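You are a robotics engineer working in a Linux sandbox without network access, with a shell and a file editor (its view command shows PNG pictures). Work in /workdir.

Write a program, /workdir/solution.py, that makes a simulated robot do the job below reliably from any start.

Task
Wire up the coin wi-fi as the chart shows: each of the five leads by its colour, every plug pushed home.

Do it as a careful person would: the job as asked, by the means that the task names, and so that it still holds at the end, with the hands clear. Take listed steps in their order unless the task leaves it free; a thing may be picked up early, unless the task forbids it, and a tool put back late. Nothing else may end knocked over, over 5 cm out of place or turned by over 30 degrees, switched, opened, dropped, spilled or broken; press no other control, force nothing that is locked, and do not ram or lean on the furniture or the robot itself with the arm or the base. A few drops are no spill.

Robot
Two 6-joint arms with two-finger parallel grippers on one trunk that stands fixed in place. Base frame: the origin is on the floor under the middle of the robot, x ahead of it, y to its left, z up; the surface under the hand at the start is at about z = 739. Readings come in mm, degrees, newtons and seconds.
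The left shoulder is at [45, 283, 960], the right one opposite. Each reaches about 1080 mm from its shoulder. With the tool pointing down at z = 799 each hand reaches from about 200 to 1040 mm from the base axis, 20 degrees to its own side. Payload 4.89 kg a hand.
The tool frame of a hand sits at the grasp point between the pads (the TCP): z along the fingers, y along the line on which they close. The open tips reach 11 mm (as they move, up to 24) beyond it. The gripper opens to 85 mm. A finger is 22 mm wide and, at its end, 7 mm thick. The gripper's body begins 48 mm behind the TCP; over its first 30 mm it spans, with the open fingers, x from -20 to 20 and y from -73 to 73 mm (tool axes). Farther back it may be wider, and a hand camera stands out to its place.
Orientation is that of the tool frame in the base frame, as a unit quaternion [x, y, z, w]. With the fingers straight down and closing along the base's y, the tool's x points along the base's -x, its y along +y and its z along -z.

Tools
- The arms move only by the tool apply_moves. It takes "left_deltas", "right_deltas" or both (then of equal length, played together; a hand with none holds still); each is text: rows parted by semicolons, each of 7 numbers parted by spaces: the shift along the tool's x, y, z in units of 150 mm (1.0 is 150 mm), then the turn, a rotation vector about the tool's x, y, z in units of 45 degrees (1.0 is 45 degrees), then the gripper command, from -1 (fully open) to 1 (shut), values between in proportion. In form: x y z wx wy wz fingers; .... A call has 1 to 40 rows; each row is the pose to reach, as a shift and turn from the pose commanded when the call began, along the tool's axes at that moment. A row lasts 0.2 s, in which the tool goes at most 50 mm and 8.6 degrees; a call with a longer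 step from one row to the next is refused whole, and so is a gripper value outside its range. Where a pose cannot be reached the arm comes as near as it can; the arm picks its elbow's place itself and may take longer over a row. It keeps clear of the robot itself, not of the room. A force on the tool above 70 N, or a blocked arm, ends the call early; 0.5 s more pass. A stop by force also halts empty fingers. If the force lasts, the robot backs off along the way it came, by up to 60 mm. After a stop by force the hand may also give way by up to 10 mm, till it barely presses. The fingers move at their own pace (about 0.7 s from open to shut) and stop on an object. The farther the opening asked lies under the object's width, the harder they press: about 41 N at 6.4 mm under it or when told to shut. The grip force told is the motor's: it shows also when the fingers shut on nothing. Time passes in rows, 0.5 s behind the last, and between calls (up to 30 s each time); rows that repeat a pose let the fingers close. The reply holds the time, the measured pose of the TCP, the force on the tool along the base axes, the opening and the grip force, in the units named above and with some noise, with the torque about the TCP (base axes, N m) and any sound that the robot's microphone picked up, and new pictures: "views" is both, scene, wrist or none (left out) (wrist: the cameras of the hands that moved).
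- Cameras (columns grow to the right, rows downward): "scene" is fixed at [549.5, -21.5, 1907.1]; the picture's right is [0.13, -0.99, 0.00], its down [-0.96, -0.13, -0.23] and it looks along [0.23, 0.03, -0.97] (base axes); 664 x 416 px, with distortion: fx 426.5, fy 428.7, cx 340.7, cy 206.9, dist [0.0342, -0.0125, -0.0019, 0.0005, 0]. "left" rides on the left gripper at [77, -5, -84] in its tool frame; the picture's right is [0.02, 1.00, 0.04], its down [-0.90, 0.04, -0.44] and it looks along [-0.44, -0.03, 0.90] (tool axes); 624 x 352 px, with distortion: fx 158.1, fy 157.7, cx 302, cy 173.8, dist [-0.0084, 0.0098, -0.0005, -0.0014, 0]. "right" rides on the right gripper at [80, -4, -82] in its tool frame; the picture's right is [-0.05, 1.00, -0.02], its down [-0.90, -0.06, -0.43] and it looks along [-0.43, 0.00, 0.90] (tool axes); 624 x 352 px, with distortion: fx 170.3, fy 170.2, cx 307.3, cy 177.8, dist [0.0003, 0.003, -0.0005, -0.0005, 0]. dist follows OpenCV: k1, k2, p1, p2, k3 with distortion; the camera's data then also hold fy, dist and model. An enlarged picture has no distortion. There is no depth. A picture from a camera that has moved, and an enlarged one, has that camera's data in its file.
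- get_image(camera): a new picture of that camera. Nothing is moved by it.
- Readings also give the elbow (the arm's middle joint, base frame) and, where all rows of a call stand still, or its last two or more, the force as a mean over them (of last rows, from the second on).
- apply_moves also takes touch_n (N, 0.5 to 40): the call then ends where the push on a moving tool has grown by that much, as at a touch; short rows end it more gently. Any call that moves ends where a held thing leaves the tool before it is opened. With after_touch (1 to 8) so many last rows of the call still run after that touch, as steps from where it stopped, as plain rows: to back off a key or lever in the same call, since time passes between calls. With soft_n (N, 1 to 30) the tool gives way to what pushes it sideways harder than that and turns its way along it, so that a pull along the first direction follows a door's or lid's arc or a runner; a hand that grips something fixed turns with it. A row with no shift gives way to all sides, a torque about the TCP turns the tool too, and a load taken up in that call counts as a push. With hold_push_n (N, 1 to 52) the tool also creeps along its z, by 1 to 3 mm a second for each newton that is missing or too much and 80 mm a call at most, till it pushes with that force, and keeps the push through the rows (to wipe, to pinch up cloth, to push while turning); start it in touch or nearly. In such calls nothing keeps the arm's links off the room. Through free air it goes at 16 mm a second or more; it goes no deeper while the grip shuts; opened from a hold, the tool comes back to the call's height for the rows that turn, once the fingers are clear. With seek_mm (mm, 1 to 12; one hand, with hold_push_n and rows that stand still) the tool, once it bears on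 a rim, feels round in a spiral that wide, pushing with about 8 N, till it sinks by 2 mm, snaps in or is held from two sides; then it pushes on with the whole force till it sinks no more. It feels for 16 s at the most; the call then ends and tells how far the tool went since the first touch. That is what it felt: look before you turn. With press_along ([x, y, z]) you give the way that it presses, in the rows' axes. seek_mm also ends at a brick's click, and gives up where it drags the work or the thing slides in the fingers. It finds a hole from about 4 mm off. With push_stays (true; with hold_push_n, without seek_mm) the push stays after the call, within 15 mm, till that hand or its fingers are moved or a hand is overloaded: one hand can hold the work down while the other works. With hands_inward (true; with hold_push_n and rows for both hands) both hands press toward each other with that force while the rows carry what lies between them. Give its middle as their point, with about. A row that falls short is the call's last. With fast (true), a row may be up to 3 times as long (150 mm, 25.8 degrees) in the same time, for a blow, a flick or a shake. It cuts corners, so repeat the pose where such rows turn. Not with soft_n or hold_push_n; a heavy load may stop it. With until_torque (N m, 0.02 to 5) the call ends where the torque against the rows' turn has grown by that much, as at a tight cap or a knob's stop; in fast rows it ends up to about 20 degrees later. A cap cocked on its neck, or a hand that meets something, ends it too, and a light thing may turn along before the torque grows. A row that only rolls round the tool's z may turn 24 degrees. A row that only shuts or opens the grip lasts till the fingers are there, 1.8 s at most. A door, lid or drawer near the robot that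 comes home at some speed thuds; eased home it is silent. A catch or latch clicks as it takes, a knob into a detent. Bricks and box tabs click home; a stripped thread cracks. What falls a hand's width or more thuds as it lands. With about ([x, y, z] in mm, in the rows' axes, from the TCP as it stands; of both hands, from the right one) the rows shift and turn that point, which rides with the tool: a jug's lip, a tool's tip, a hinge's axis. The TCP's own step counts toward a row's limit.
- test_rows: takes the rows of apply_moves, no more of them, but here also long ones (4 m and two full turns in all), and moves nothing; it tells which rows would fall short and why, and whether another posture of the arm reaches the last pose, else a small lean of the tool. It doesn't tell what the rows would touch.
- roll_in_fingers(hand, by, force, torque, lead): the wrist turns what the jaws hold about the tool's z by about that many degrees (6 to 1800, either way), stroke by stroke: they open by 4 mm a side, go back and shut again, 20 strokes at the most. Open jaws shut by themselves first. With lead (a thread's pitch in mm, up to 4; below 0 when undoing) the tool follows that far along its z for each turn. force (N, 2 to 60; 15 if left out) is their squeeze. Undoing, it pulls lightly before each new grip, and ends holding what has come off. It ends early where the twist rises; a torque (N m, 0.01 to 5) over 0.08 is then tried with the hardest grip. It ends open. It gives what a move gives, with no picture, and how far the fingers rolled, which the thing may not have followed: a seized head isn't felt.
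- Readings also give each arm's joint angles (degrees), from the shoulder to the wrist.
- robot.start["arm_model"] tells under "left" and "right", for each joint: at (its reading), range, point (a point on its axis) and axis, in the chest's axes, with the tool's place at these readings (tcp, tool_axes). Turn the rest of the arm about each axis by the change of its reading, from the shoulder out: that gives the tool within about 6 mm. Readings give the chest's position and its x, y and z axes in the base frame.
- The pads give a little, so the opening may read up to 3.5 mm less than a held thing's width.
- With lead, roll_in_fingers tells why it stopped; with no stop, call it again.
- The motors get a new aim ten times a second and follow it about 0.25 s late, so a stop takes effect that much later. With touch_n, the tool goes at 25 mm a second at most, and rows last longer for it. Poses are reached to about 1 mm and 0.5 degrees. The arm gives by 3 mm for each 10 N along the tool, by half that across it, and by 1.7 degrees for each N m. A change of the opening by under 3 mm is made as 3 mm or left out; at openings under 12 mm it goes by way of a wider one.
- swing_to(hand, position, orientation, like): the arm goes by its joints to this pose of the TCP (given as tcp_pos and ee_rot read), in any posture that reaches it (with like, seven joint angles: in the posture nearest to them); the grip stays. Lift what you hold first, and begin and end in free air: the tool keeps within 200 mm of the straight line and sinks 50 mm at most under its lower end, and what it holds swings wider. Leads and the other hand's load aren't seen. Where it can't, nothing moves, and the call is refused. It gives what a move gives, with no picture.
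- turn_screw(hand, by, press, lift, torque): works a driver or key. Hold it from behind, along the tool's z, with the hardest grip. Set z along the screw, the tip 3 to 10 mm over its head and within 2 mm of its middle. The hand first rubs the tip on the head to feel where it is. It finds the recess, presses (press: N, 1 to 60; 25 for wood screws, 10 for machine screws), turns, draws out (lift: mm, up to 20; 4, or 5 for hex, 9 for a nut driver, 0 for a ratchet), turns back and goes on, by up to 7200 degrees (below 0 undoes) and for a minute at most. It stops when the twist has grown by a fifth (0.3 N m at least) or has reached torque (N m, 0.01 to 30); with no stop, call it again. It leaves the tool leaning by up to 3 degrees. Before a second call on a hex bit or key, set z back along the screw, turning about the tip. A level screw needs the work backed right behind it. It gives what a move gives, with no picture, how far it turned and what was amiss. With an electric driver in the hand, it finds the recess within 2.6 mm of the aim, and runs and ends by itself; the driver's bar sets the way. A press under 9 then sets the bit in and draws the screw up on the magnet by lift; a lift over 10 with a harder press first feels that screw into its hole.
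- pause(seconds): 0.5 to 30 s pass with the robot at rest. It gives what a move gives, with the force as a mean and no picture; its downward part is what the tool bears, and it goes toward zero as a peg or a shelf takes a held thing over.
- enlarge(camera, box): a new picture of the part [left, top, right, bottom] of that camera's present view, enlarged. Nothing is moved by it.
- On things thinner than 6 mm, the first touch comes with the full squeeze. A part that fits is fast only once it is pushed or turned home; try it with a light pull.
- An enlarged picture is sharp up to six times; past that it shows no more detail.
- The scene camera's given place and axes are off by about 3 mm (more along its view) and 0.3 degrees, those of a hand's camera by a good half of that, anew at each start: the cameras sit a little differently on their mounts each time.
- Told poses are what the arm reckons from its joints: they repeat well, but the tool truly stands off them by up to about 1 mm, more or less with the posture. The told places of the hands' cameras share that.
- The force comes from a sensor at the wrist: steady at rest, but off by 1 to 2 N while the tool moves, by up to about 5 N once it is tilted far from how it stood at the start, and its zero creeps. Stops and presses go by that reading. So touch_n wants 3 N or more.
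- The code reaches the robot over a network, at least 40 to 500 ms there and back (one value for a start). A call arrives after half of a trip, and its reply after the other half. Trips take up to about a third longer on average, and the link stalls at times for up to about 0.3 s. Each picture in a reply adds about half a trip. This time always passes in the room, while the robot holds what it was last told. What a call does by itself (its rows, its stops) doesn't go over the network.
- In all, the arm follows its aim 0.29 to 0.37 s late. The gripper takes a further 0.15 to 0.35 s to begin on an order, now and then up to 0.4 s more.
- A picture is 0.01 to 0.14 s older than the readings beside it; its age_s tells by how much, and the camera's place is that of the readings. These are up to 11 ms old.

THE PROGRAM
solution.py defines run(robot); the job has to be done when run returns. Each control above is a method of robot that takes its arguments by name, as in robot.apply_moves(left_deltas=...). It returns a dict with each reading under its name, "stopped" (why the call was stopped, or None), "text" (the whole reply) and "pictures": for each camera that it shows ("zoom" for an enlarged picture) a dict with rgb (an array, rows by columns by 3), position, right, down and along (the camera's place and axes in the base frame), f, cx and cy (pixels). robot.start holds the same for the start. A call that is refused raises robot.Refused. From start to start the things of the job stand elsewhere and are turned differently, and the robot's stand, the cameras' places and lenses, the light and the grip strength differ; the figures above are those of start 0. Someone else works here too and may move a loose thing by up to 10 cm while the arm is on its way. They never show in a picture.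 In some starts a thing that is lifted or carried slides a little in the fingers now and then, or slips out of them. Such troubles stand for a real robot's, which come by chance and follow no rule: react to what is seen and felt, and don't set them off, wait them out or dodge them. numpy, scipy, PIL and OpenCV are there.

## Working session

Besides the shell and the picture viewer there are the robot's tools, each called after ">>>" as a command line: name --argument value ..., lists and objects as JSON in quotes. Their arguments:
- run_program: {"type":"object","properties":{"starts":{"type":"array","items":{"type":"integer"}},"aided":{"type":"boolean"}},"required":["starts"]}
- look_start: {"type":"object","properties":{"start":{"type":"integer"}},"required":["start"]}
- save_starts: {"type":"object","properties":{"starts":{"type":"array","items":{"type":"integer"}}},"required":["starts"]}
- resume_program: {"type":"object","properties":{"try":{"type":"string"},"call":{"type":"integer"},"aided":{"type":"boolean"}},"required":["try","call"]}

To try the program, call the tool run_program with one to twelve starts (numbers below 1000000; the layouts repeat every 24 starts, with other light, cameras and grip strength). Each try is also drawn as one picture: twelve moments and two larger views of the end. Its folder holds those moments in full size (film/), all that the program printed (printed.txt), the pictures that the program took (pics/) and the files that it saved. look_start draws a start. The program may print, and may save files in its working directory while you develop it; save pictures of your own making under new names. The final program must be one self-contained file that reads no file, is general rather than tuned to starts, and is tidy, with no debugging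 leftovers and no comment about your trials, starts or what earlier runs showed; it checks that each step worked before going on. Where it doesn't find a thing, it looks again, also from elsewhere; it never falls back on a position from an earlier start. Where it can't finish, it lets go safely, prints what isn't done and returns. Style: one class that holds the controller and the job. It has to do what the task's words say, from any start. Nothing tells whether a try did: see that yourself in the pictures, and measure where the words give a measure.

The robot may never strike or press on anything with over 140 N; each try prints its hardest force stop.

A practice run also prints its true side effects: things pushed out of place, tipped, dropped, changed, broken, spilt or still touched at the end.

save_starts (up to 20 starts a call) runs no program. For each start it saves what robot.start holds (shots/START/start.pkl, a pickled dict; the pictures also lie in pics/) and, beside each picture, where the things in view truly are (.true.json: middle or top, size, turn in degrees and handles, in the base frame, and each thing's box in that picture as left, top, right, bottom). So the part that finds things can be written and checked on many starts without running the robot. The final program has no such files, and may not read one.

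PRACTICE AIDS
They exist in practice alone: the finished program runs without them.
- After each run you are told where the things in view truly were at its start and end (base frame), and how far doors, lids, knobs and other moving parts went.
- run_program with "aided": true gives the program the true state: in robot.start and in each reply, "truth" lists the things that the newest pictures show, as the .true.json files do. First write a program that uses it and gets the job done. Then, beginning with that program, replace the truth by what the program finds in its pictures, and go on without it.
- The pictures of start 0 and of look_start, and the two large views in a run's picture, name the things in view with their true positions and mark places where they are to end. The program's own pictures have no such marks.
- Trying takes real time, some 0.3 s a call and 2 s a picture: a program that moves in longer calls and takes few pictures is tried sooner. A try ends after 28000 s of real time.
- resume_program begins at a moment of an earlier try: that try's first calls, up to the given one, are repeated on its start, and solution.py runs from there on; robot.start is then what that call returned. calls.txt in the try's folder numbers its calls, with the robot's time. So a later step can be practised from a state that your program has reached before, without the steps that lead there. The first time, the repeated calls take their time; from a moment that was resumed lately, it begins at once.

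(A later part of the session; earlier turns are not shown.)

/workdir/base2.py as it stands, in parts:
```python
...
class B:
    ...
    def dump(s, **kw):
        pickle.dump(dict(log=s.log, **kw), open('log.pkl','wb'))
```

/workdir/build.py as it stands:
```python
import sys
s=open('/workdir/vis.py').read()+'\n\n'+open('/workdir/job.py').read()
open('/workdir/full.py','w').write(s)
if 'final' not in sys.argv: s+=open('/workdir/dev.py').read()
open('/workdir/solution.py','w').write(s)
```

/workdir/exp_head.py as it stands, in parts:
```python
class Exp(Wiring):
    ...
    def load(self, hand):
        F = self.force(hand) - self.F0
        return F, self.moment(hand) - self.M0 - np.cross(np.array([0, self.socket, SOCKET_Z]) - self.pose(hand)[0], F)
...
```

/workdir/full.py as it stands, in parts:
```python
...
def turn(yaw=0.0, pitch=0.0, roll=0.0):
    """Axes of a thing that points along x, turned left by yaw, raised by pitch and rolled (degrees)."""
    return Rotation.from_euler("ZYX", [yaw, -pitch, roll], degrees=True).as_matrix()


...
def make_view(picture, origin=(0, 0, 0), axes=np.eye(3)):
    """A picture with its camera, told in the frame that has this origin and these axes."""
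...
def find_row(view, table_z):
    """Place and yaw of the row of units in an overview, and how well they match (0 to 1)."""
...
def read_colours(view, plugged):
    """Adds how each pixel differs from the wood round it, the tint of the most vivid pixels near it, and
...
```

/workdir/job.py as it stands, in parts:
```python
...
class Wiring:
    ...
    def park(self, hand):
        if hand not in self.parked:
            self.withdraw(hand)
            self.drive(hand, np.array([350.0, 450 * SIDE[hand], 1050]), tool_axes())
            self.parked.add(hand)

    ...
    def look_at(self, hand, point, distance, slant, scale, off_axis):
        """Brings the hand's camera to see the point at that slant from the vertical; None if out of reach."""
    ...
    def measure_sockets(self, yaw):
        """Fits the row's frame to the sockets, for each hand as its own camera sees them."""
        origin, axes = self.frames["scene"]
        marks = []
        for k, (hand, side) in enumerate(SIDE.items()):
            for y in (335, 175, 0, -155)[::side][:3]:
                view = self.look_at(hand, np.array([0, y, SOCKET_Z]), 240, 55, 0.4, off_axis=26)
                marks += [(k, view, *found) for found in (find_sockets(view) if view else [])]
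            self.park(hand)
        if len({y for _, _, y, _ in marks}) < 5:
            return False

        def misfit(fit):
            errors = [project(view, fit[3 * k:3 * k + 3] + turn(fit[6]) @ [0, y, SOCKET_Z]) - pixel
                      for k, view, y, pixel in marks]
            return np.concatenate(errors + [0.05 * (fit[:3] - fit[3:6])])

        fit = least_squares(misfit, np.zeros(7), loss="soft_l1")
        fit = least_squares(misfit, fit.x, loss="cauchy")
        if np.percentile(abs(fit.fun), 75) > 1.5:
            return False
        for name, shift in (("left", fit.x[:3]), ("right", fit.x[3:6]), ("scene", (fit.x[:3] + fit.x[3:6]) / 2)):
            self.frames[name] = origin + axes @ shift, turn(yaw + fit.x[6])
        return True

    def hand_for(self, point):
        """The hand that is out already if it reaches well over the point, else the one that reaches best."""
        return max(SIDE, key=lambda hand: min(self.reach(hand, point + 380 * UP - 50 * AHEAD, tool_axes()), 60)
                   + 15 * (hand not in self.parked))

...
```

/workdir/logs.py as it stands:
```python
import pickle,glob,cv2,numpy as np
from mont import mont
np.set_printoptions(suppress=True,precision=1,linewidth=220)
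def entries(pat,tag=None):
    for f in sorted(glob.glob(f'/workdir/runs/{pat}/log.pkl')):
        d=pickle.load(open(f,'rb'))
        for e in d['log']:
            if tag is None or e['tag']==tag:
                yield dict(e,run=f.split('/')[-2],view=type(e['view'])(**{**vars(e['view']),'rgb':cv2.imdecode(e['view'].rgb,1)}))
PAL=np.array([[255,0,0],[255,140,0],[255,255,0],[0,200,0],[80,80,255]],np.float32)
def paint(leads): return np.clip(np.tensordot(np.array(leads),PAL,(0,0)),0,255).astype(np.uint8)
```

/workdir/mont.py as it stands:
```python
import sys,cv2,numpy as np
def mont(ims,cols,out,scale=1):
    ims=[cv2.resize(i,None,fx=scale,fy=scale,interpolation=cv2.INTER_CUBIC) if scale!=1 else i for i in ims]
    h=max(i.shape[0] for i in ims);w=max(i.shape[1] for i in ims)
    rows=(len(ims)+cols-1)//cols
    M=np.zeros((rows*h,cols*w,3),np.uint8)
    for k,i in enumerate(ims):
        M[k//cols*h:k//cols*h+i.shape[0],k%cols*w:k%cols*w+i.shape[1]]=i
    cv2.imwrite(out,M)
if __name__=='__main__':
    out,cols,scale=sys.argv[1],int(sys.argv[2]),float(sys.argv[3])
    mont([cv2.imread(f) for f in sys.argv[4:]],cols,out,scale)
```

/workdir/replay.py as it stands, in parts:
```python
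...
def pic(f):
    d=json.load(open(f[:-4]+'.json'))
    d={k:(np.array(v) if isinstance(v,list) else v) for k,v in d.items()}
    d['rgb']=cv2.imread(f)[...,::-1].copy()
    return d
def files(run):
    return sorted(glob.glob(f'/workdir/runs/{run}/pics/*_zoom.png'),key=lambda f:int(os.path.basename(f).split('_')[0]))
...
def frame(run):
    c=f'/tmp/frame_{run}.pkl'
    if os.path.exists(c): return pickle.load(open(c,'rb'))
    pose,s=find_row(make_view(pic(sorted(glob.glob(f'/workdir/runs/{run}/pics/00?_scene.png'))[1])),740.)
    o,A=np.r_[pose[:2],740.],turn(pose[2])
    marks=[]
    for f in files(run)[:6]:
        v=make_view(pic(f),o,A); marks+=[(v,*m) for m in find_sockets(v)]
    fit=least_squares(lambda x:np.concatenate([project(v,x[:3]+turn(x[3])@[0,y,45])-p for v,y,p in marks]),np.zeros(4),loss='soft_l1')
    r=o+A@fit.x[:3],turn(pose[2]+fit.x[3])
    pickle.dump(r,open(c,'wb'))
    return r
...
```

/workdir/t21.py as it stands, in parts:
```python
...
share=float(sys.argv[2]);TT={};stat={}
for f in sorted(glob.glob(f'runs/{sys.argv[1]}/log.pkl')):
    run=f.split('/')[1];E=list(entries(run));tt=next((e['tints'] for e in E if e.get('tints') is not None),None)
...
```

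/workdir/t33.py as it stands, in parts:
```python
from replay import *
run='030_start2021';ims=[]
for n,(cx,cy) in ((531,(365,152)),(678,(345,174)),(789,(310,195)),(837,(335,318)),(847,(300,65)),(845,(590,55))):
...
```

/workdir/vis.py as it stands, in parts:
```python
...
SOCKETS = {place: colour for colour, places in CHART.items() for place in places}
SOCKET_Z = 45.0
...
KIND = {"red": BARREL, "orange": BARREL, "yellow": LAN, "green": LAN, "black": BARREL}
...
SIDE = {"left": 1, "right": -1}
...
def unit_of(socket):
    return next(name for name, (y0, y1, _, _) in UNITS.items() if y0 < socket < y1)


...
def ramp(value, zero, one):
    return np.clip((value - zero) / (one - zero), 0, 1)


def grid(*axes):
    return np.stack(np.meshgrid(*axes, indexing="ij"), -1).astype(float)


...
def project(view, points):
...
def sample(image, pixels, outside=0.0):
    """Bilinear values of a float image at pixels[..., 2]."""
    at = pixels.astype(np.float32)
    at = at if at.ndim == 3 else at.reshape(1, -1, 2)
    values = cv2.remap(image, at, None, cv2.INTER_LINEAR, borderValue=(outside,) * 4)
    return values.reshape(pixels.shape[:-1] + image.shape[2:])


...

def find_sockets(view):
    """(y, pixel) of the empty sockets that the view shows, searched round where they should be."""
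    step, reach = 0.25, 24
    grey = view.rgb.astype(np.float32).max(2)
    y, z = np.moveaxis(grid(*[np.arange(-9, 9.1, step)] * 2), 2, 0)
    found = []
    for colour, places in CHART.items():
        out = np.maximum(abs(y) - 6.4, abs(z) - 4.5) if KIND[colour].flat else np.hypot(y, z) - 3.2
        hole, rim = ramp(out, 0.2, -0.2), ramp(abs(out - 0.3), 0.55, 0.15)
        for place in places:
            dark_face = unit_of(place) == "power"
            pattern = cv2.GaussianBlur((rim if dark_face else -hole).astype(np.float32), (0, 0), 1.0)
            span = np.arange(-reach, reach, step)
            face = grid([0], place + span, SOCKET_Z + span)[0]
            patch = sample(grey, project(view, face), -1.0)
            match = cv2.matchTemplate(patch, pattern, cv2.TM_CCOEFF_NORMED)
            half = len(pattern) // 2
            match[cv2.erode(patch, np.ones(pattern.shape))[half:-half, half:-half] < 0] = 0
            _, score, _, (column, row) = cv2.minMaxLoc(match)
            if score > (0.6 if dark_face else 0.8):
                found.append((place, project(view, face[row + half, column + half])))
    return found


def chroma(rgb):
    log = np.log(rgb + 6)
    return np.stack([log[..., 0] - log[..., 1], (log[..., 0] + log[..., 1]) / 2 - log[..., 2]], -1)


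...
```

View /workdir/v/a.png

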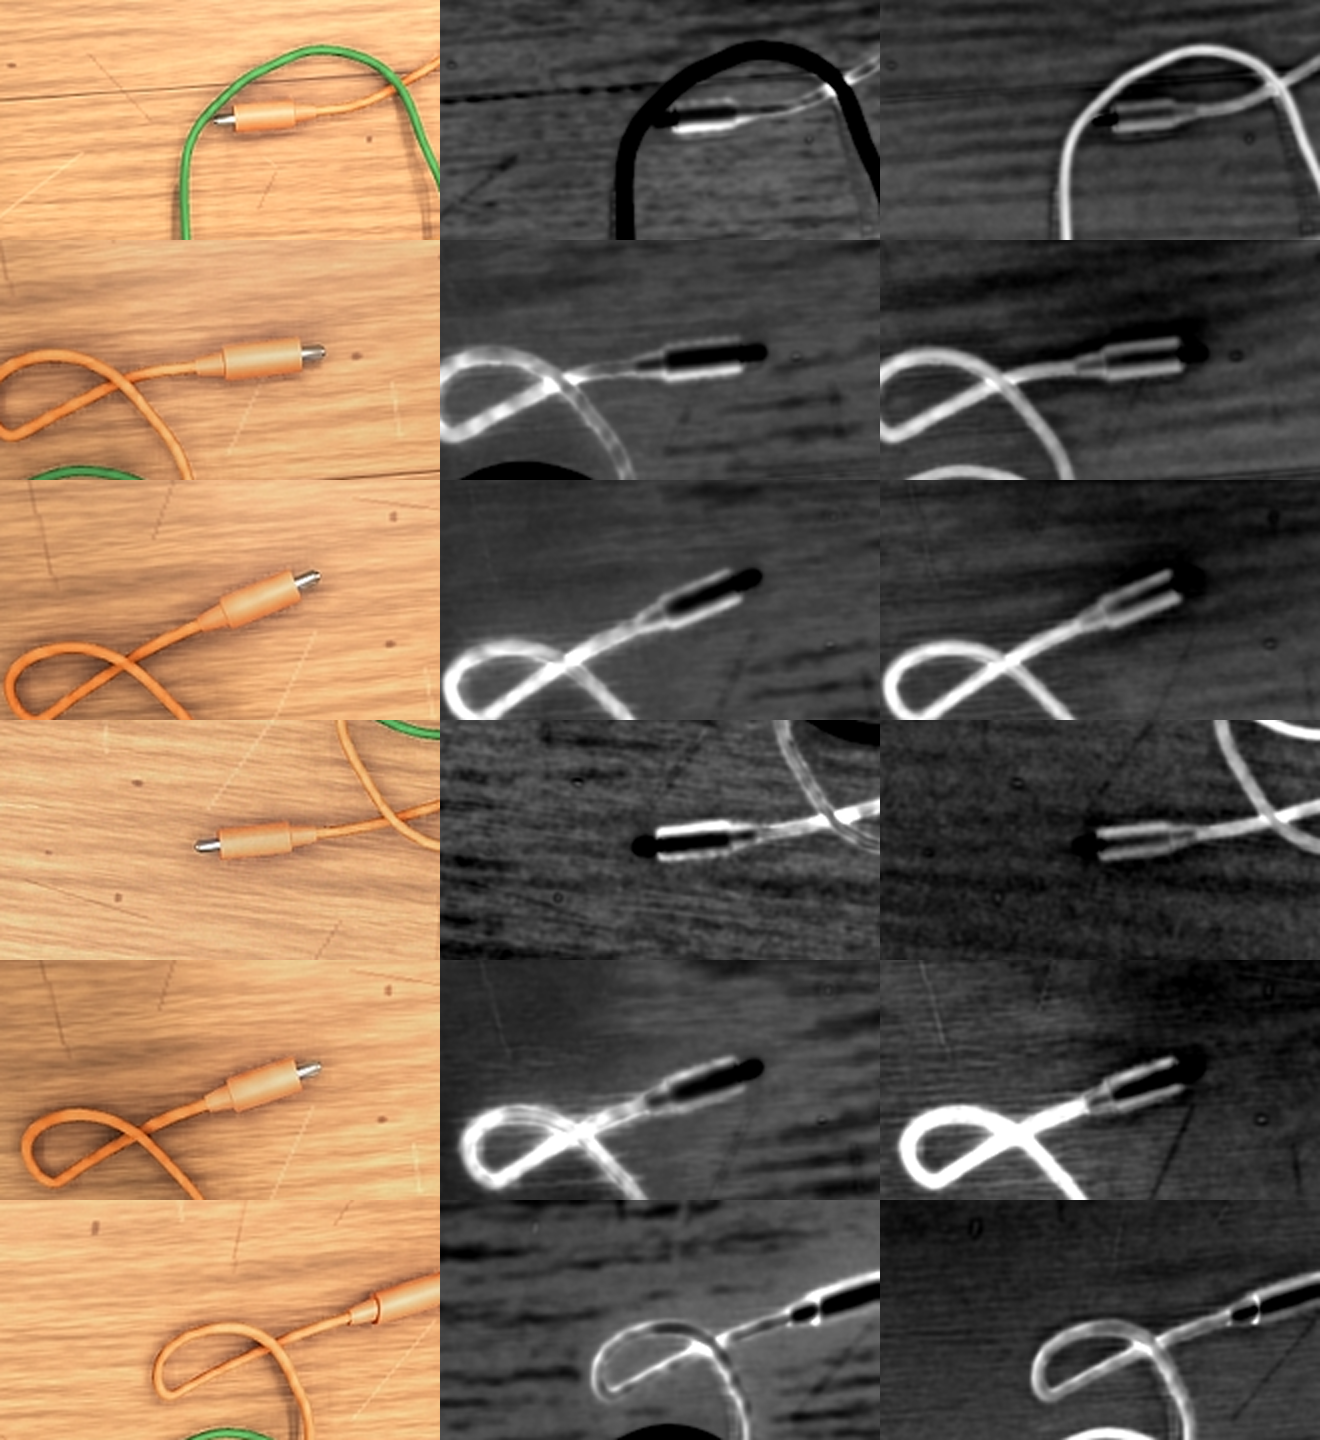

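>>> save_starts --starts '[3000,3001,3002,3003,3004,3005,3006,3007,3008,3009,3010,3011,3012,3013,3014,3015,3016,2016,2021,2024]'

```text
shots/3000: start.pkl, pics/000_scene.true.json, pics/000_right.true.json, pics/000_left.true.json
shots/3001: start.pkl, pics/000_scene.true.json, pics/000_right.true.json, pics/000_left.true.json
shots/3002: start.pkl, pics/000_scene.true.json, pics/000_right.true.json, pics/000_left.true.json
shots/3003: start.pkl, pics/000_scene.true.json, pics/000_right.true.json, pics/000_left.true.json
shots/3004: start.pkl, pics/000_scene.true.json, pics/000_right.true.json, pics/000_left.true.json
shots/3005: start.pkl, pics/000_scene.true.json, pics/000_right.true.json, pics/000_left.true.json
shots/3006: start.pkl, pics/000_scene.true.json, pics/000_right.true.json, pics/000_left.true.json
shots/3007: start.pkl, pics/000_scene.true.json, pics/000_right.true.json, pics/000_left.true.json
shots/3008: start.pkl, pics/000_scene.true.json, pics/000_right.true.json, pics/000_left.true.json
shots/3009: start.pkl, pics/000_scene.true.json, pics/000_right.true.json, pics/000_left.true.json
shots/3010: start.pkl, pics/000_scene.true.json, pics/000_right.true.json, pics/000_left.true.json
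shots/3011: start.pkl, pics/000_scene.true.json, pics/000_right.true.json, pics/000_left.true.json
shots/3012: start.pkl, pics/000_scene.true.json, pics/000_right.true.json, pics/000_left.true.json
shots/3013: start.pkl, pics/000_scene.true.json, pics/000_right.true.json, pics/000_left.true.json
shots/3014: start.pkl, pics/000_scene.true.json, pics/000_right.true.json, pics/000_left.true.json
shots/3015: start.pkl, pics/000_scene.true.json, pics/000_right.true.json, pics/000_left.true.json
shots/3016: start.pkl, pics/000_scene.true.json, pics/000_right.true.json, pics/000_left.true.json
shots/2016: start.pkl, pics/000_scene.true.json, pics/000_right.true.json, pics/000_left.true.json
shots/2021: start.pkl, pics/000_scene.true.json, pics/000_right.true.json, pics/000_left.true.json
shots/2024: start.pkl, pics/000_scene.true.json, pics/000_right.true.json, pics/000_left.true.json
```

```bash
cd /workdir; ls shots | sort -n | tr '\n' ' '; ls shots/2024 shots/2024/pics; head -c 900 shots/2024/pics/000_scene.true.json; echo; python -c "
import json
d=json.load(open('shots/2024/pics/000_scene.true.json'))
d=d['things'] if isinstance(d,dict) else d
print([t['name'] for t in d])"; ls -d runs/*/log.pkl | sed 's#runs/##; s#/log.pkl##; s/_start/:/' | tr '\n' ' '
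```

```text
0 1 2 3 4 5 6 7 8 9 10 11 12 13 14 15 16 17 18 19 20 21 22 23 100 101 102 103 104 105 106 107 108 109 110 111 112 113 114 115 116 117 118 119 2016 2021 2024 3000 3001 3002 3003 3004 3005 3006 3007 3008 3009 3010 3011 3012 3013 3014 3015 3016 shots/2024:
pics
start.pkl

shots/2024/pics:
000_left.json
000_left.png
000_left.true.json
000_right.json
000_right.png
000_right.true.json
000_scene.json
000_scene.png
000_scene.true.json
{"time_s": 0.0, "things": [{"name": "red lead", "centre": [757.0, 152.0, 736.0], "corners": [[815.0, 209.0, 739.0], [709.0, 186.0, 735.0], [716.0, 113.0, 735.0], [856.0, 118.0, 739.0]], "top_z": 739.0, "box": [239, 170, 284, 220]}, {"name": "red plug", "centre": [836.0, 205.0, 739.0], "size": [12.0, 12.0, 48.0], "yaw": -102.0, "tilt": 90, "foot_top_z": [733.0, 746.0], "box": [247, 162, 258, 175]}, {"name": "red plug", "centre": [877.0, 121.0, 739.0], "size": [12.0, 12.0, 48.0], "yaw": -81.0, "tilt": 90, "foot_top_z": [733.0, 746.0], "box": [283, 156, 288, 171]}, {"name": "yellow lead", "centre": [715.0, 34.0, 736.0], "corners": [[702.0, 97.0, 736.0], [664.0, 22.0, 735.0], [742.0, -81.0, 739.0], [803.0, 47.0, 739.0]], "top_z": 739.0, "box": [272, 193, 338, 243]}, {"name": "yellow plug", "centre": [813.0, 26.0, 739.0], "size": [15.0, 12.0, 51.0], "yaw": -152.0, "tilt": 90, "foot_top_z": [7
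['red lead', 'red plug', 'red plug', 'yellow lead', 'yellow plug', 'yellow plug', 'black lead', 'black plug', 'black plug', 'orange lead', 'orange plug', 'orange plug', 'green lead', 'green plug', 'green plug']
007:25 007:27 007:29 007:30 007:31 007:32 007:34 007:38 007:40 007:42 007:44 007:45 009:0 010:25 010:27 010:29 010:30 010:42 011:25 011:30 011:32 011:34 012:26 012:28 012:31 012:33 012:35 012:36 013:26 013:33 013:37 013:38 013:39 013:40 014:24 014:41 014:43 014:44 014:45 014:46 014:47 014:50 015:43 015:48 015:50 015:53 015:58 015:66 016:51 016:55 016:58 017:1008 017:1009 017:1010 017:1011 017:1012 017:1013 017:1014 017:1015 017:1016 017:1017 017:1018 017:1019 023:1009 023:1016 023:1020 023:1021 023:1022 023:1023 024:64 024:65 025:64 025:65 025:67 026:1024 026:1025 026:1026 026:1027 026:1028 026:1029 026:1030 026:1031 027:1032 027:1033 027:1034 027:1035 027:1036 027:1037 027:1038 027:1039 028:200 028:201 028:202 028:203 028:204 028:205 028:206 028:207 029:208 029:209 029:210 029:211 029:212 029:213 029:214 029:215 029:216 029:218 
```

>>> save_starts --starts '[3017,3018,3019,3020,3021,3022,3023,3024,3025,3026,3027,3028,3029,3030,3031,3032,3033,3034,3035,3036]'

```text
shots/3017: start.pkl, pics/000_scene.true.json, pics/000_right.true.json, pics/000_left.true.json
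shots/3018: start.pkl, pics/000_scene.true.json, pics/000_right.true.json, pics/000_left.true.json
shots/3019: start.pkl, pics/000_scene.true.json, pics/000_right.true.json, pics/000_left.true.json
shots/3020: start.pkl, pics/000_scene.true.json, pics/000_right.true.json, pics/000_left.true.json
shots/3021: start.pkl, pics/000_scene.true.json, pics/000_right.true.json, pics/000_left.true.json
shots/3022: start.pkl, pics/000_scene.true.json, pics/000_right.true.json, pics/000_left.true.json
shots/3023: start.pkl, pics/000_scene.true.json, pics/000_right.true.json, pics/000_left.true.json
shots/3024: start.pkl, pics/000_scene.true.json, pics/000_right.true.json, pics/000_left.true.json
shots/3025: start.pkl, pics/000_scene.true.json, pics/000_right.true.json, pics/000_left.true.json
shots/3026: start.pkl, pics/000_scene.true.json, pics/000_right.true.json, pics/000_left.true.json
shots/3027: start.pkl, pics/000_scene.true.json, pics/000_right.true.json, pics/000_left.true.json
shots/3028: start.pkl, pics/000_scene.true.json, pics/000_right.true.json, pics/000_left.true.json
shots/3029: start.pkl, pics/000_scene.true.json, pics/000_right.true.json, pics/000_left.true.json
shots/3030: start.pkl, pics/000_scene.true.json, pics/000_right.true.json, pics/000_left.true.json
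shots/3031: start.pkl, pics/000_scene.true.json, pics/000_right.true.json, pics/000_left.true.json
shots/3032: start.pkl, pics/000_scene.true.json, pics/000_right.true.json, pics/000_left.true.json
shots/3033: start.pkl, pics/000_scene.true.json, pics/000_right.true.json, pics/000_left.true.json
shots/3034: start.pkl, pics/000_scene.true.json, pics/000_right.true.json, pics/000_left.true.json
shots/3035: start.pkl, pics/000_scene.true.json, pics/000_right.true.json, pics/000_left.true.json
shots/3036: start.pkl, pics/000_scene.true.json, pics/000_right.true.json, pics/000_left.true.json
```

>>> save_starts --starts '[3037,3038,3039,3040,3041,3042,3043,3044,3045,3046,3047,3048,3049,3050,3051,3052,3053,3054,3055,3056]'

```text
shots/3037: start.pkl, pics/000_scene.true.json, pics/000_right.true.json, pics/000_left.true.json
shots/3038: start.pkl, pics/000_scene.true.json, pics/000_right.true.json, pics/000_left.true.json
shots/3039: start.pkl, pics/000_scene.true.json, pics/000_right.true.json, pics/000_left.true.json
shots/3040: start.pkl, pics/000_scene.true.json, pics/000_right.true.json, pics/000_left.true.json
shots/3041: start.pkl, pics/000_scene.true.json, pics/000_right.true.json, pics/000_left.true.json
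shots/3042: start.pkl, pics/000_scene.true.json, pics/000_right.true.json, pics/000_left.true.json
shots/3043: start.pkl, pics/000_scene.true.json, pics/000_right.true.json, pics/000_left.true.json
shots/3044: start.pkl, pics/000_scene.true.json, pics/000_right.true.json, pics/000_left.true.json
shots/3045: start.pkl, pics/000_scene.true.json, pics/000_right.true.json, pics/000_left.true.json
shots/3046: start.pkl, pics/000_scene.true.json, pics/000_right.true.json, pics/000_left.true.json
shots/3047: start.pkl, pics/000_scene.true.json, pics/000_right.true.json, pics/000_left.true.json
shots/3048: start.pkl, pics/000_scene.true.json, pics/000_right.true.json, pics/000_left.true.json
shots/3049: start.pkl, pics/000_scene.true.json, pics/000_right.true.json, pics/000_left.true.json
shots/3050: start.pkl, pics/000_scene.true.json, pics/000_right.true.json, pics/000_left.true.json
shots/3051: start.pkl, pics/000_scene.true.json, pics/000_right.true.json, pics/000_left.true.json
shots/3052: start.pkl, pics/000_scene.true.json, pics/000_right.true.json, pics/000_left.true.json
shots/3053: start.pkl, pics/000_scene.true.json, pics/000_right.true.json, pics/000_left.true.json
shots/3054: start.pkl, pics/000_scene.true.json, pics/000_right.true.json, pics/000_left.true.json
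shots/3055: start.pkl, pics/000_scene.true.json, pics/000_right.true.json, pics/000_left.true.json
shots/3056: start.pkl, pics/000_scene.true.json, pics/000_right.true.json, pics/000_left.true.json
```

>>> save_starts --starts '[3057,3058,3059,3060,3061,3062,3063,3064,3065,3066,3067,3068,3069,3070,3071,3072,3073,3074,3075,3076]'

```text
shots/3057: start.pkl, pics/000_scene.true.json, pics/000_right.true.json, pics/000_left.true.json
shots/3058: start.pkl, pics/000_scene.true.json, pics/000_right.true.json, pics/000_left.true.json
shots/3059: start.pkl, pics/000_scene.true.json, pics/000_right.true.json, pics/000_left.true.json
shots/3060: start.pkl, pics/000_scene.true.json, pics/000_right.true.json, pics/000_left.true.json
shots/3061: start.pkl, pics/000_scene.true.json, pics/000_right.true.json, pics/000_left.true.json
shots/3062: start.pkl, pics/000_scene.true.json, pics/000_right.true.json, pics/000_left.true.json
shots/3063: start.pkl, pics/000_scene.true.json, pics/000_right.true.json, pics/000_left.true.json
shots/3064: start.pkl, pics/000_scene.true.json, pics/000_right.true.json, pics/000_left.true.json
shots/3065: start.pkl, pics/000_scene.true.json, pics/000_right.true.json, pics/000_left.true.json
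shots/3066: start.pkl, pics/000_scene.true.json, pics/000_right.true.json, pics/000_left.true.json
shots/3067: start.pkl, pics/000_scene.true.json, pics/000_right.true.json, pics/000_left.true.json
shots/3068: start.pkl, pics/000_scene.true.json, pics/000_right.true.json, pics/000_left.true.json
shots/3069: start.pkl, pics/000_scene.true.json, pics/000_right.true.json, pics/000_left.true.json
shots/3070: start.pkl, pics/000_scene.true.json, pics/000_right.true.json, pics/000_left.true.json
shots/3071: start.pkl, pics/000_scene.true.json, pics/000_right.true.json, pics/000_left.true.json
shots/3072: start.pkl, pics/000_scene.true.json, pics/000_right.true.json, pics/000_left.true.json
shots/3073: start.pkl, pics/000_scene.true.json, pics/000_right.true.json, pics/000_left.true.json
shots/3074: start.pkl, pics/000_scene.true.json, pics/000_right.true.json, pics/000_left.true.json
shots/3075: start.pkl, pics/000_scene.true.json, pics/000_right.true.json, pics/000_left.true.json
shots/3076: start.pkl, pics/000_scene.true.json, pics/000_right.true.json, pics/000_left.true.json
```

>>> save_starts --starts '[3077,3078,3079,3080,3081,3082,3083,3084,3085,3086,3087,3088,3089,3090,3091,3092,3093,3094,3095,3096]'

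```text
shots/3077: start.pkl, pics/000_scene.true.json, pics/000_right.true.json, pics/000_left.true.json
shots/3078: start.pkl, pics/000_scene.true.json, pics/000_right.true.json, pics/000_left.true.json
shots/3079: start.pkl, pics/000_scene.true.json, pics/000_right.true.json, pics/000_left.true.json
shots/3080: start.pkl, pics/000_scene.true.json, pics/000_right.true.json, pics/000_left.true.json
shots/3081: start.pkl, pics/000_scene.true.json, pics/000_right.true.json, pics/000_left.true.json
shots/3082: start.pkl, pics/000_scene.true.json, pics/000_right.true.json, pics/000_left.true.json
shots/3083: start.pkl, pics/000_scene.true.json, pics/000_right.true.json, pics/000_left.true.json
shots/3084: start.pkl, pics/000_scene.true.json, pics/000_right.true.json, pics/000_left.true.json
shots/3085: start.pkl, pics/000_scene.true.json, pics/000_right.true.json, pics/000_left.true.json
shots/3086: start.pkl, pics/000_scene.true.json, pics/000_right.true.json, pics/000_left.true.json
shots/3087: start.pkl, pics/000_scene.true.json, pics/000_right.true.json, pics/000_left.true.json
shots/3088: start.pkl, pics/000_scene.true.json, pics/000_right.true.json, pics/000_left.true.json
shots/3089: start.pkl, pics/000_scene.true.json, pics/000_right.true.json, pics/000_left.true.json
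shots/3090: start.pkl, pics/000_scene.true.json, pics/000_right.true.json, pics/000_left.true.json
shots/3091: start.pkl, pics/000_scene.true.json, pics/000_right.true.json, pics/000_left.true.json
shots/3092: start.pkl, pics/000_scene.true.json, pics/000_right.true.json, pics/000_left.true.json
shots/3093: start.pkl, pics/000_scene.true.json, pics/000_right.true.json, pics/000_left.true.json
shots/3094: start.pkl, pics/000_scene.true.json, pics/000_right.true.json, pics/000_left.true.json
shots/3095: start.pkl, pics/000_scene.true.json, pics/000_right.true.json, pics/000_left.true.json
shots/3096: start.pkl, pics/000_scene.true.json, pics/000_right.true.json, pics/000_left.true.json
```

>>> save_starts --starts '[3097,3098,3099,3100,3101,3102,3103,3104,3105,3106,3107,3108,3109,3110,3111,3112,3113,3114,3115,3116]'

```text
shots/3097: start.pkl, pics/000_scene.true.json, pics/000_right.true.json, pics/000_left.true.json
shots/3098: start.pkl, pics/000_scene.true.json, pics/000_right.true.json, pics/000_left.true.json
shots/3099: start.pkl, pics/000_scene.true.json, pics/000_right.true.json, pics/000_left.true.json
shots/3100: start.pkl, pics/000_scene.true.json, pics/000_right.true.json, pics/000_left.true.json
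shots/3101: start.pkl, pics/000_scene.true.json, pics/000_right.true.json, pics/000_left.true.json
shots/3102: start.pkl, pics/000_scene.true.json, pics/000_right.true.json, pics/000_left.true.json
shots/3103: start.pkl, pics/000_scene.true.json, pics/000_right.true.json, pics/000_left.true.json
shots/3104: start.pkl, pics/000_scene.true.json, pics/000_right.true.json, pics/000_left.true.json
shots/3105: start.pkl, pics/000_scene.true.json, pics/000_right.true.json, pics/000_left.true.json
shots/3106: start.pkl, pics/000_scene.true.json, pics/000_right.true.json, pics/000_left.true.json
shots/3107: start.pkl, pics/000_scene.true.json, pics/000_right.true.json, pics/000_left.true.json
shots/3108: start.pkl, pics/000_scene.true.json, pics/000_right.true.json, pics/000_left.true.json
shots/3109: start.pkl, pics/000_scene.true.json, pics/000_right.true.json, pics/000_left.true.json
shots/3110: start.pkl, pics/000_scene.true.json, pics/000_right.true.json, pics/000_left.true.json
shots/3111: start.pkl, pics/000_scene.true.json, pics/000_right.true.json, pics/000_left.true.json
shots/3112: start.pkl, pics/000_scene.true.json, pics/000_right.true.json, pics/000_left.true.json
shots/3113: start.pkl, pics/000_scene.true.json, pics/000_right.true.json, pics/000_left.true.json
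shots/3114: start.pkl, pics/000_scene.true.json, pics/000_right.true.json, pics/000_left.true.json
shots/3115: start.pkl, pics/000_scene.true.json, pics/000_right.true.json, pics/000_left.true.json
shots/3116: start.pkl, pics/000_scene.true.json, pics/000_right.true.json, pics/000_left.true.json
```

```bash
cd /workdir && cp vis.py vis_v6.py && cp job.py job_v6.py && cp full.py old6.py && cat > t34.py <<'EOF'
# rough pose error against the frames measured in logged runs
from replay import *
import re,ast
out=[]
for d in sorted(glob.glob('runs/*/log.txt')):
    run=d.split('/')[1]
    L=[l for l in open(d) if l.startswith('frames')]
    sc=sorted(glob.glob(f'runs/{run}/pics/00?_scene.png'))
    if not L or len(sc)<2: continue
    fr=ast.literal_eval(L[0][7:])['scene']
    pose,s=find_row(make_view(pic(sc[1])),740.)
    e=(np.array(fr[0])-np.r_[pose[:2],740])@turn(fr[1])
    out.append((run,s,*e,fr[1]-pose[2]))
E=np.array([o[1:] for o in out]);print(len(E),'min',E.min(0).round(2).tolist(),'max',E.max(0).round(2).tolist(),'sd',E.std(0).round(2).tolist())
for o in out:
    if o[1]<0.6 or abs(o[3])>8: print(o[0],np.round(o[1:],2).tolist())
for r in (2016,2024):
    run=f'030_start{r}';print(run,find_row(make_view(pic(sorted(glob.glob(f'runs/{run}/pics/00?_scene.png'))[1])),740.))
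EOF
python t34.py; ls runs/030_start2016/pics | grep png | head -24 | tr '\n' ' '; python mont.py v/a.png 2 1 runs/030_start2016/pics/003_scene.png runs/030_start2024/pics/003_scene.png
```

```text
90 min [0.75, -14.69, -15.0, -11.7, -0.52] max [0.96, 12.19, 13.78, 8.9, 0.83] sd [0.05, 5.08, 5.14, 4.94, 0.27]
011_start34 [0.75, 1.98, -14.48, 7.0, 0.51]
013_start37 [0.95, -3.89, -9.94, 1.2, -0.25]
013_start40 [0.89, 3.11, -9.57, -4.0, 0.01]
014_start50 [0.93, 0.6, -15.0, -4.0, 0.05]
015_start48 [0.87, 12.19, -8.59, -0.5, 0.03]
015_start50 [0.93, 0.47, -14.95, -4.2, -0.0]
017_start1011 [0.84, 6.0, -8.72, -5.6, 0.15]
017_start1012 [0.84, 4.15, -8.58, -7.2, 0.02]
026_start1026 [0.88, 10.87, -8.39, -0.6, -0.16]
026_start1027 [0.92, 5.4, 10.45, 4.5, 0.09]
026_start1029 [0.88, 5.27, 8.91, 3.0, 0.04]
028_start205 [0.86, 1.33, 13.78, -0.1, 0.2]
029_start212 [0.95, 3.89, -9.04, -1.8, 0.02]
030_start2016 (array([ 849.4, -135.9,   -8.7]), np.float64(0.8304148316383362))
030_start2024 (array([ 832.1, -276.9,  -12.2]), np.float64(0.843482255935669))
000_left.png 000_right.png 000_scene.png 004_scene.png 006_zoom.png 009_zoom.png 011_zoom.png 017_zoom.png 019_zoom.png 021_zoom.png 027_left.png 031_zoom.png 034_zoom.png 036_zoom.png 042_zoom.png 044_zoom.png 046_zoom.png 052_zoom.png 055_zoom.png 059_zoom.png 063_zoom.png 075_zoom.png 094_zoom.png 096_zoom.png [ WARN:0@0.006] global loadsave.cpp:275 findDecoder imread_('runs/030_start2016/pics/003_scene.png'): can't open/read file: check file path/integrity
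Traceback (most recent call last):
  File "/workdir/mont.py", line 12, in <module>
    mont([cv2.imread(f) for f in sys.argv[4:]],cols,out,scale)
    ~~~~^^^^^^^^^^^^^^^^^^^^^^^^^^^^^^^^^^^^^^^^^^^^^^^^^^^^^^
  File "/workdir/mont.py", line 4, in mont
    h=max(i.shape[0] for i in ims);w=max(i.shape[1] for i in ims)
  File "/workdir/mont.py", line 4, in <genexpr>
    h=max(i.shape[0] for i in ims);w=max(i.shape[1] for i in ims)
          ^^^^^^^
AttributeError: 'NoneType' object has no attribute 'shape'
```

View /workdir/v/a.png

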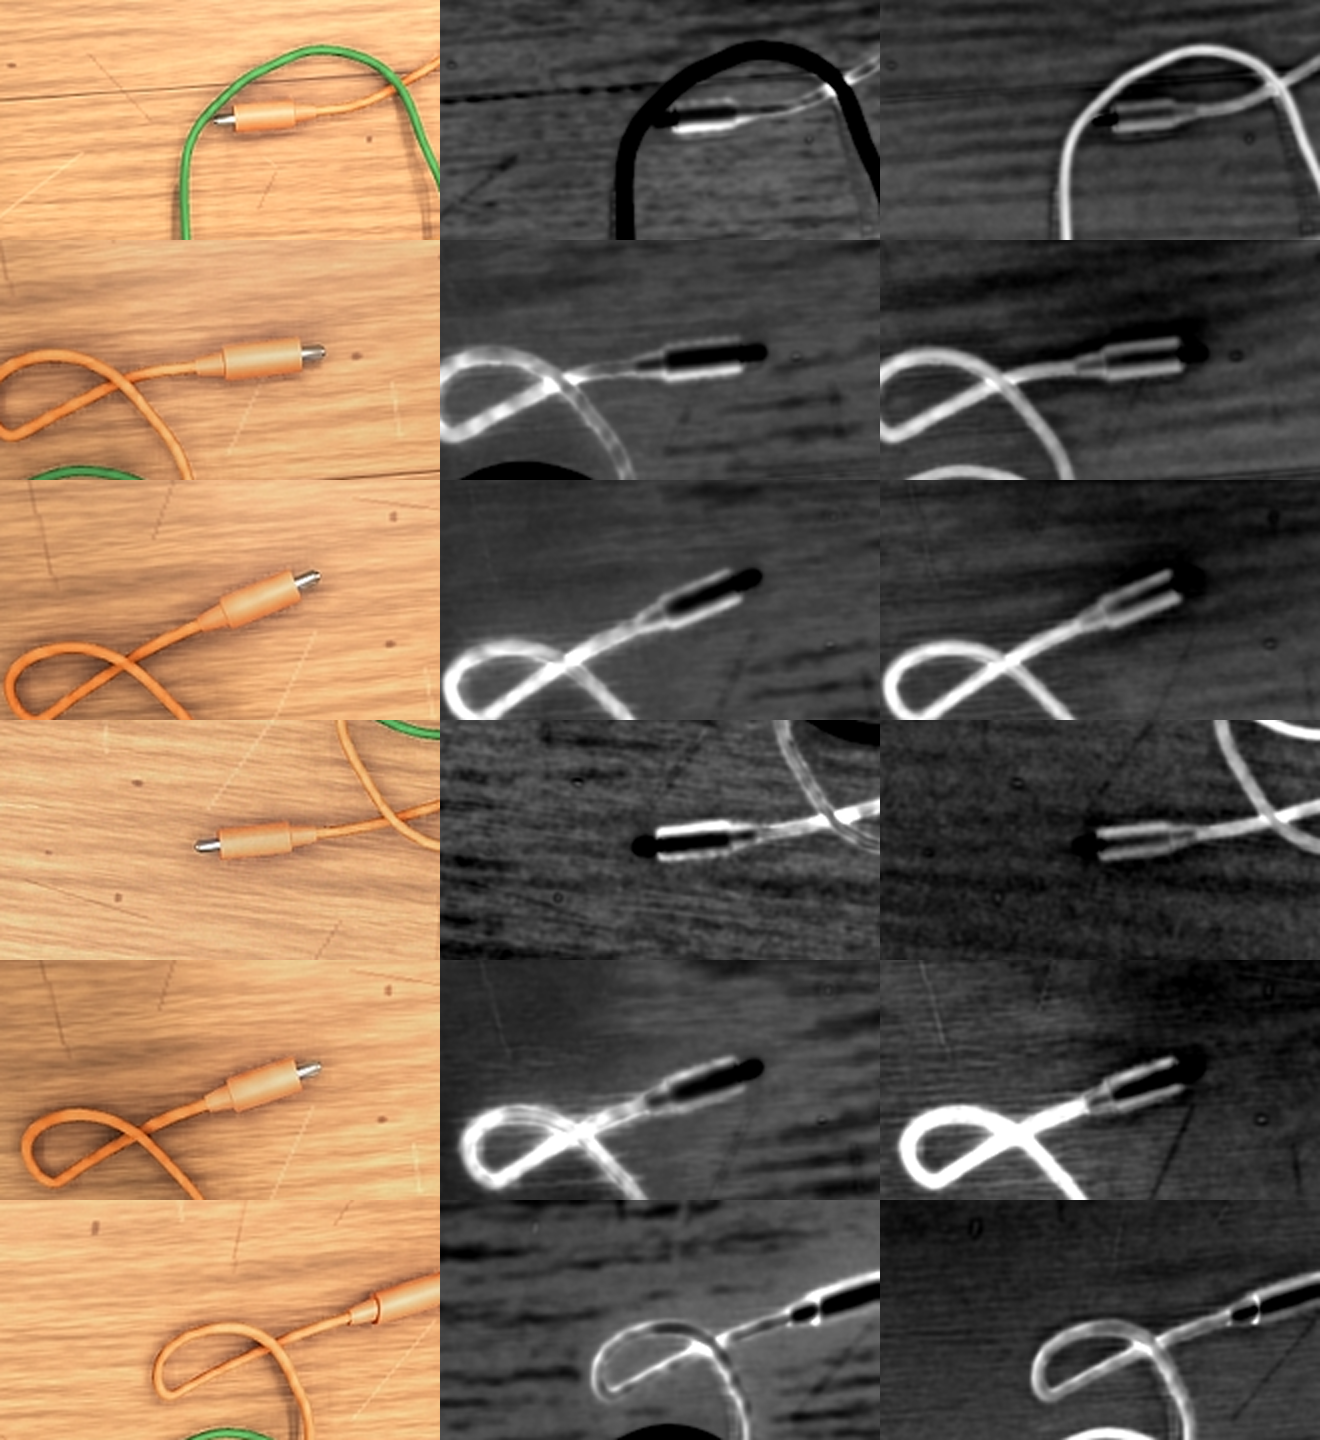

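```bash
cd /workdir && python - <<'EOF'
s=open('vis.py').read()
a=s.index('def find_sockets(view):');b=s.index('def chroma(rgb):')
s=s[:a]+'''def find_sockets(view, shift, yaw, reach):
    """(y, pixel) of the empty sockets that the view shows, searched so far round their places in a row that is
    shifted and turned by that much."""
    step = 0.25
    grey = view.rgb.astype(np.float32).max(2)
    y, z = np.moveaxis(grid(*[np.arange(-9, 9.1, step)] * 2), 2, 0)
    span, half = np.arange(-9 - reach, 9 + reach, step), len(y) // 2
    found = []
    for place, colour in SOCKETS.items():
        out = np.maximum(abs(y) - 6.4, abs(z) - 4.5) if KIND[colour].flat else np.hypot(y, z) - 3.2
        hole, rim = ramp(out, 0.2, -0.2), ramp(abs(out - 0.3), 0.55, 0.15)
        dark_face = unit_of(place) == "power"
        pattern = cv2.GaussianBlur((rim if dark_face else -hole).astype(np.float32), (0, 0), 1.0)
        pixels = project(view, shift + grid([0], place + span, SOCKET_Z + span)[0] @ turn(yaw).T)
        patch = sample(grey, pixels, -1.0)
        match = cv2.matchTemplate(patch, pattern, cv2.TM_CCOEFF_NORMED)
        match[cv2.erode(patch, np.ones(pattern.shape))[half:-half, half:-half] < 0] = 0
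        _, score, _, (column, row) = cv2.minMaxLoc(match)
        if score > (0.6 if dark_face else 0.8) and 0 < min(row, column) and max(row, column) < len(match) - 1:
            found.append((place, pixels[row + half, column + half]))
    return found


def fit_sockets(views):
    """How far the row stands off the frame of the views, which come as one list for each hand: a shift for each
    hand and a common turn. None unless most of the sockets that each hand saw agree."""
    def misfit(fit):
        errors = [project(view, fit[3 * k:3 * k + 3] + turn(fit[6]) @ [0, y, SOCKET_Z]) - pixel
                  for k, view, y, pixel in marks]
        return np.concatenate(errors + [0.05 * (fit[:3] - fit[3:6])])

    fit = np.zeros(7)
    for reach in (28, 8):
        marks = [(k, view, *found) for k, own in enumerate(views) for view in own
                 for found in find_sockets(view, fit[3 * k:3 * k + 3], fit[6], reach)]
        for loss in ("soft_l1", "cauchy"):
            fit = least_squares(misfit, fit, loss=loss).x
    errors = np.linalg.norm(misfit(fit)[:-3].reshape(-1, 2), axis=1)
    for hand in range(len(views)):
        agree = [error < 2.5 for mark, error in zip(marks, errors) if mark[0] == hand]
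        if sum(agree) < max(4, 0.7 * len(agree)):
            return None
    return Record(shifts=fit[:6].reshape(2, 3), yaw=fit[6])


'''+s[b:]
open('vis.py','w').write(s)
s=open('job.py').read()
a=s.index('        marks = []\n        for k, (hand, side)');b=s.index('    def hand_for(')
s=s[:a]+'''        views = []
        for hand, side in SIDE.items():
            spots = [np.array([0, y, SOCKET_Z]) for y in (335, 175, 0, -155)[::side][:3]]
            views.append(list(filter(None, [self.look_at(hand, spot, 240, 55, 0.4, off_axis=26) for spot in spots])))
            self.park(hand)
        fit = fit_sockets(views)
        if fit is None:
            return False
        for name, shift in (*zip(SIDE, fit.shifts), ("scene", fit.shifts.mean(0))):
            self.frames[name] = origin + axes @ shift, turn(yaw + fit.yaw)
        return True

'''+s[b:]
open('job.py','w').write(s)
s=open('replay.py').read()
a=s.index('    marks=[]');b=s.index('    pickle.dump(r')
s=s[:a]+'''    V=[make_view(pic(f),o,A) for f in files(run)[:6]]
    fit=fit_sockets([V[:3],V[3:]])
    r=o+A@fit.shifts.mean(0),turn(pose[2]+fit.yaw)
'''+s[b:]
open('replay.py','w').write(s)
EOF
rm -f /tmp/frame_*; python build.py final; cat > t35.py <<'EOF'
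from replay import *
import sys,time
rng=np.random.default_rng(int(sys.argv[1]));n=bad=none=0;T=0
for d in sorted(sum([glob.glob(f'runs/{p}') for p in sys.argv[2:]],[])):
    run=os.path.basename(d)
    pose,s=find_row(make_view(pic(sorted(glob.glob(f'{d}/pics/00?_scene.png'))[1])),740.)
    P=[pic(f) for f in files(run)[:6]]
    def go(o,yaw):
        V=[make_view(p,o,turn(yaw)) for p in P]
        f=fit_sockets([V[:3],V[3:]])
        return None if f is None else (o+f.shifts@turn(yaw).T,yaw+f.yaw,f.shifts)
    t=time.process_time();r=go(np.r_[pose[:2],740.],pose[2]);T=max(T,time.process_time()-t)
    if r is None: print(run,'NONE');continue
    if abs(r[2]).max()>14: print(run,r[2].ravel())
    for k in range(3):
        e=rng.uniform(-1,1,4)*[15,26,15,1]
        q=go(r[0].mean(0)+e[:3],r[1]+e[3]);n+=1
        if q is None: none+=1;print(run,'none at',e)
        elif abs(q[0]-r[0]).max()>0.7: bad+=1;print(run,'differs',e,(q[0]-r[0]).ravel())
print(n,'none',none,'differ',bad,'cpu',round(T,1))
EOF
export OMP_NUM_THREADS=1; (python t35.py 0 '030_*' '026_*' '027_*' > o1.txt 2>&1 & python t35.py 1 '014_*' '017_*' '028_*' > o2.txt 2>&1; wait); cat o1.txt o2.txt
```

```text
030_start2016 [ 13.4 -26.   -2.6  10.9 -25.   -0.2]
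030_start2024 [ 10.5 -17.9  -6.2  12.7 -16.6  -8.3]
84 none 0 differ 0 cpu 0.6
014_start46 none at [  9.2  24.1 -10.5  -0. ]
014_start50 [  2.9 -15.7  -5.8   0.9 -18.   -4. ]
014_start50 none at [  9.9 -22.7   9.8  -0.7]
028_start205 [ 2.4 13.4  0.7  0.3 14.2 -0.9]
84 none 2 differ 0 cpu 0.6
```

```bash
cd /workdir && export OMP_NUM_THREADS=1; sed 's/e=rng.uniform(-1,1,4)\*\[15,26,15,1\]/e=rng.uniform(-1,1,4)*[10,1,10,1];e[1]=np.sign(e[1])*rng.uniform(26,60)/; s/;print(run,.none at.,e)//' t35.py > t35b.py; python t35b.py 2 '030_*' '026_*' | tail -8
cat > t36.py <<'EOF'
from replay import *
run='030_start2021';ims=[]
for n,(cx,cy) in ((531,(365,152)),(678,(345,174)),(837,(335,318)),(847,(300,65))):
    v=read_colours(view(run,n),set(SOCKETS)-{125})
    rgb=cv2.GaussianBlur(v.rgb.astype(np.float32),(0,0),0.9)
    around=cv2.GaussianBlur(cv2.medianBlur(v.rgb,int(40/v.scale)|1).astype(np.float32),(0,0),3)
    d=rgb-around
    m=v.top&(v.vivid<0.12)
    slope=(d[m]*d[m][:,1:2]).sum(0)/(d[m][:,1]**2).sum()
    res=d-d[...,1:2]*slope
    warm=res[...,0]-res[...,2]
    warm2=d[...,0]-d[...,2]
    warm3=v.offset@[0.5,0.85]
    sd=[1.48*np.median(abs(w[v.top])) for w in (warm,warm2,warm3)];print(n,slope.round(2).tolist(),np.round(sd,3).tolist())
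    y0,x0=max(cy-50,0),min(cx-110,v.rgb.shape[1]-180)
    cr=lambda a:a[y0:y0+100,x0:x0+170]
    g=lambda a:np.repeat(np.clip(a,0,255).astype(np.uint8)[...,None],3,2)
    ims+=[cr(v.rgb[...,::-1])]+[cr(g(ramp(w/s,2,4)*255)) for w,s in zip((warm,warm2,warm3),sd)]
mont(ims,4,'v/a.png',1.8)
EOF
python t36.py
```

```text
030_start2016 [ 13.4 -26.   -2.6  10.9 -25.   -0.2]
030_start2024 [ 10.5 -17.9  -6.2  12.7 -16.6  -8.3]
60 none 55 differ 0 cpu 0.6
531 [1.0399999618530273, 1.0, 0.6700000166893005] [2.518, 3.941, 0.023]
678 [1.2200000286102295, 1.0, 0.6299999952316284] [3.295, 4.098, 0.024]
837 [1.1299999952316284, 1.0, 0.6700000166893005] [3.843, 2.934, 0.027]
847 [1.0800000429153442, 1.0, 0.6700000166893005] [4.478, 4.255, 0.036]
```

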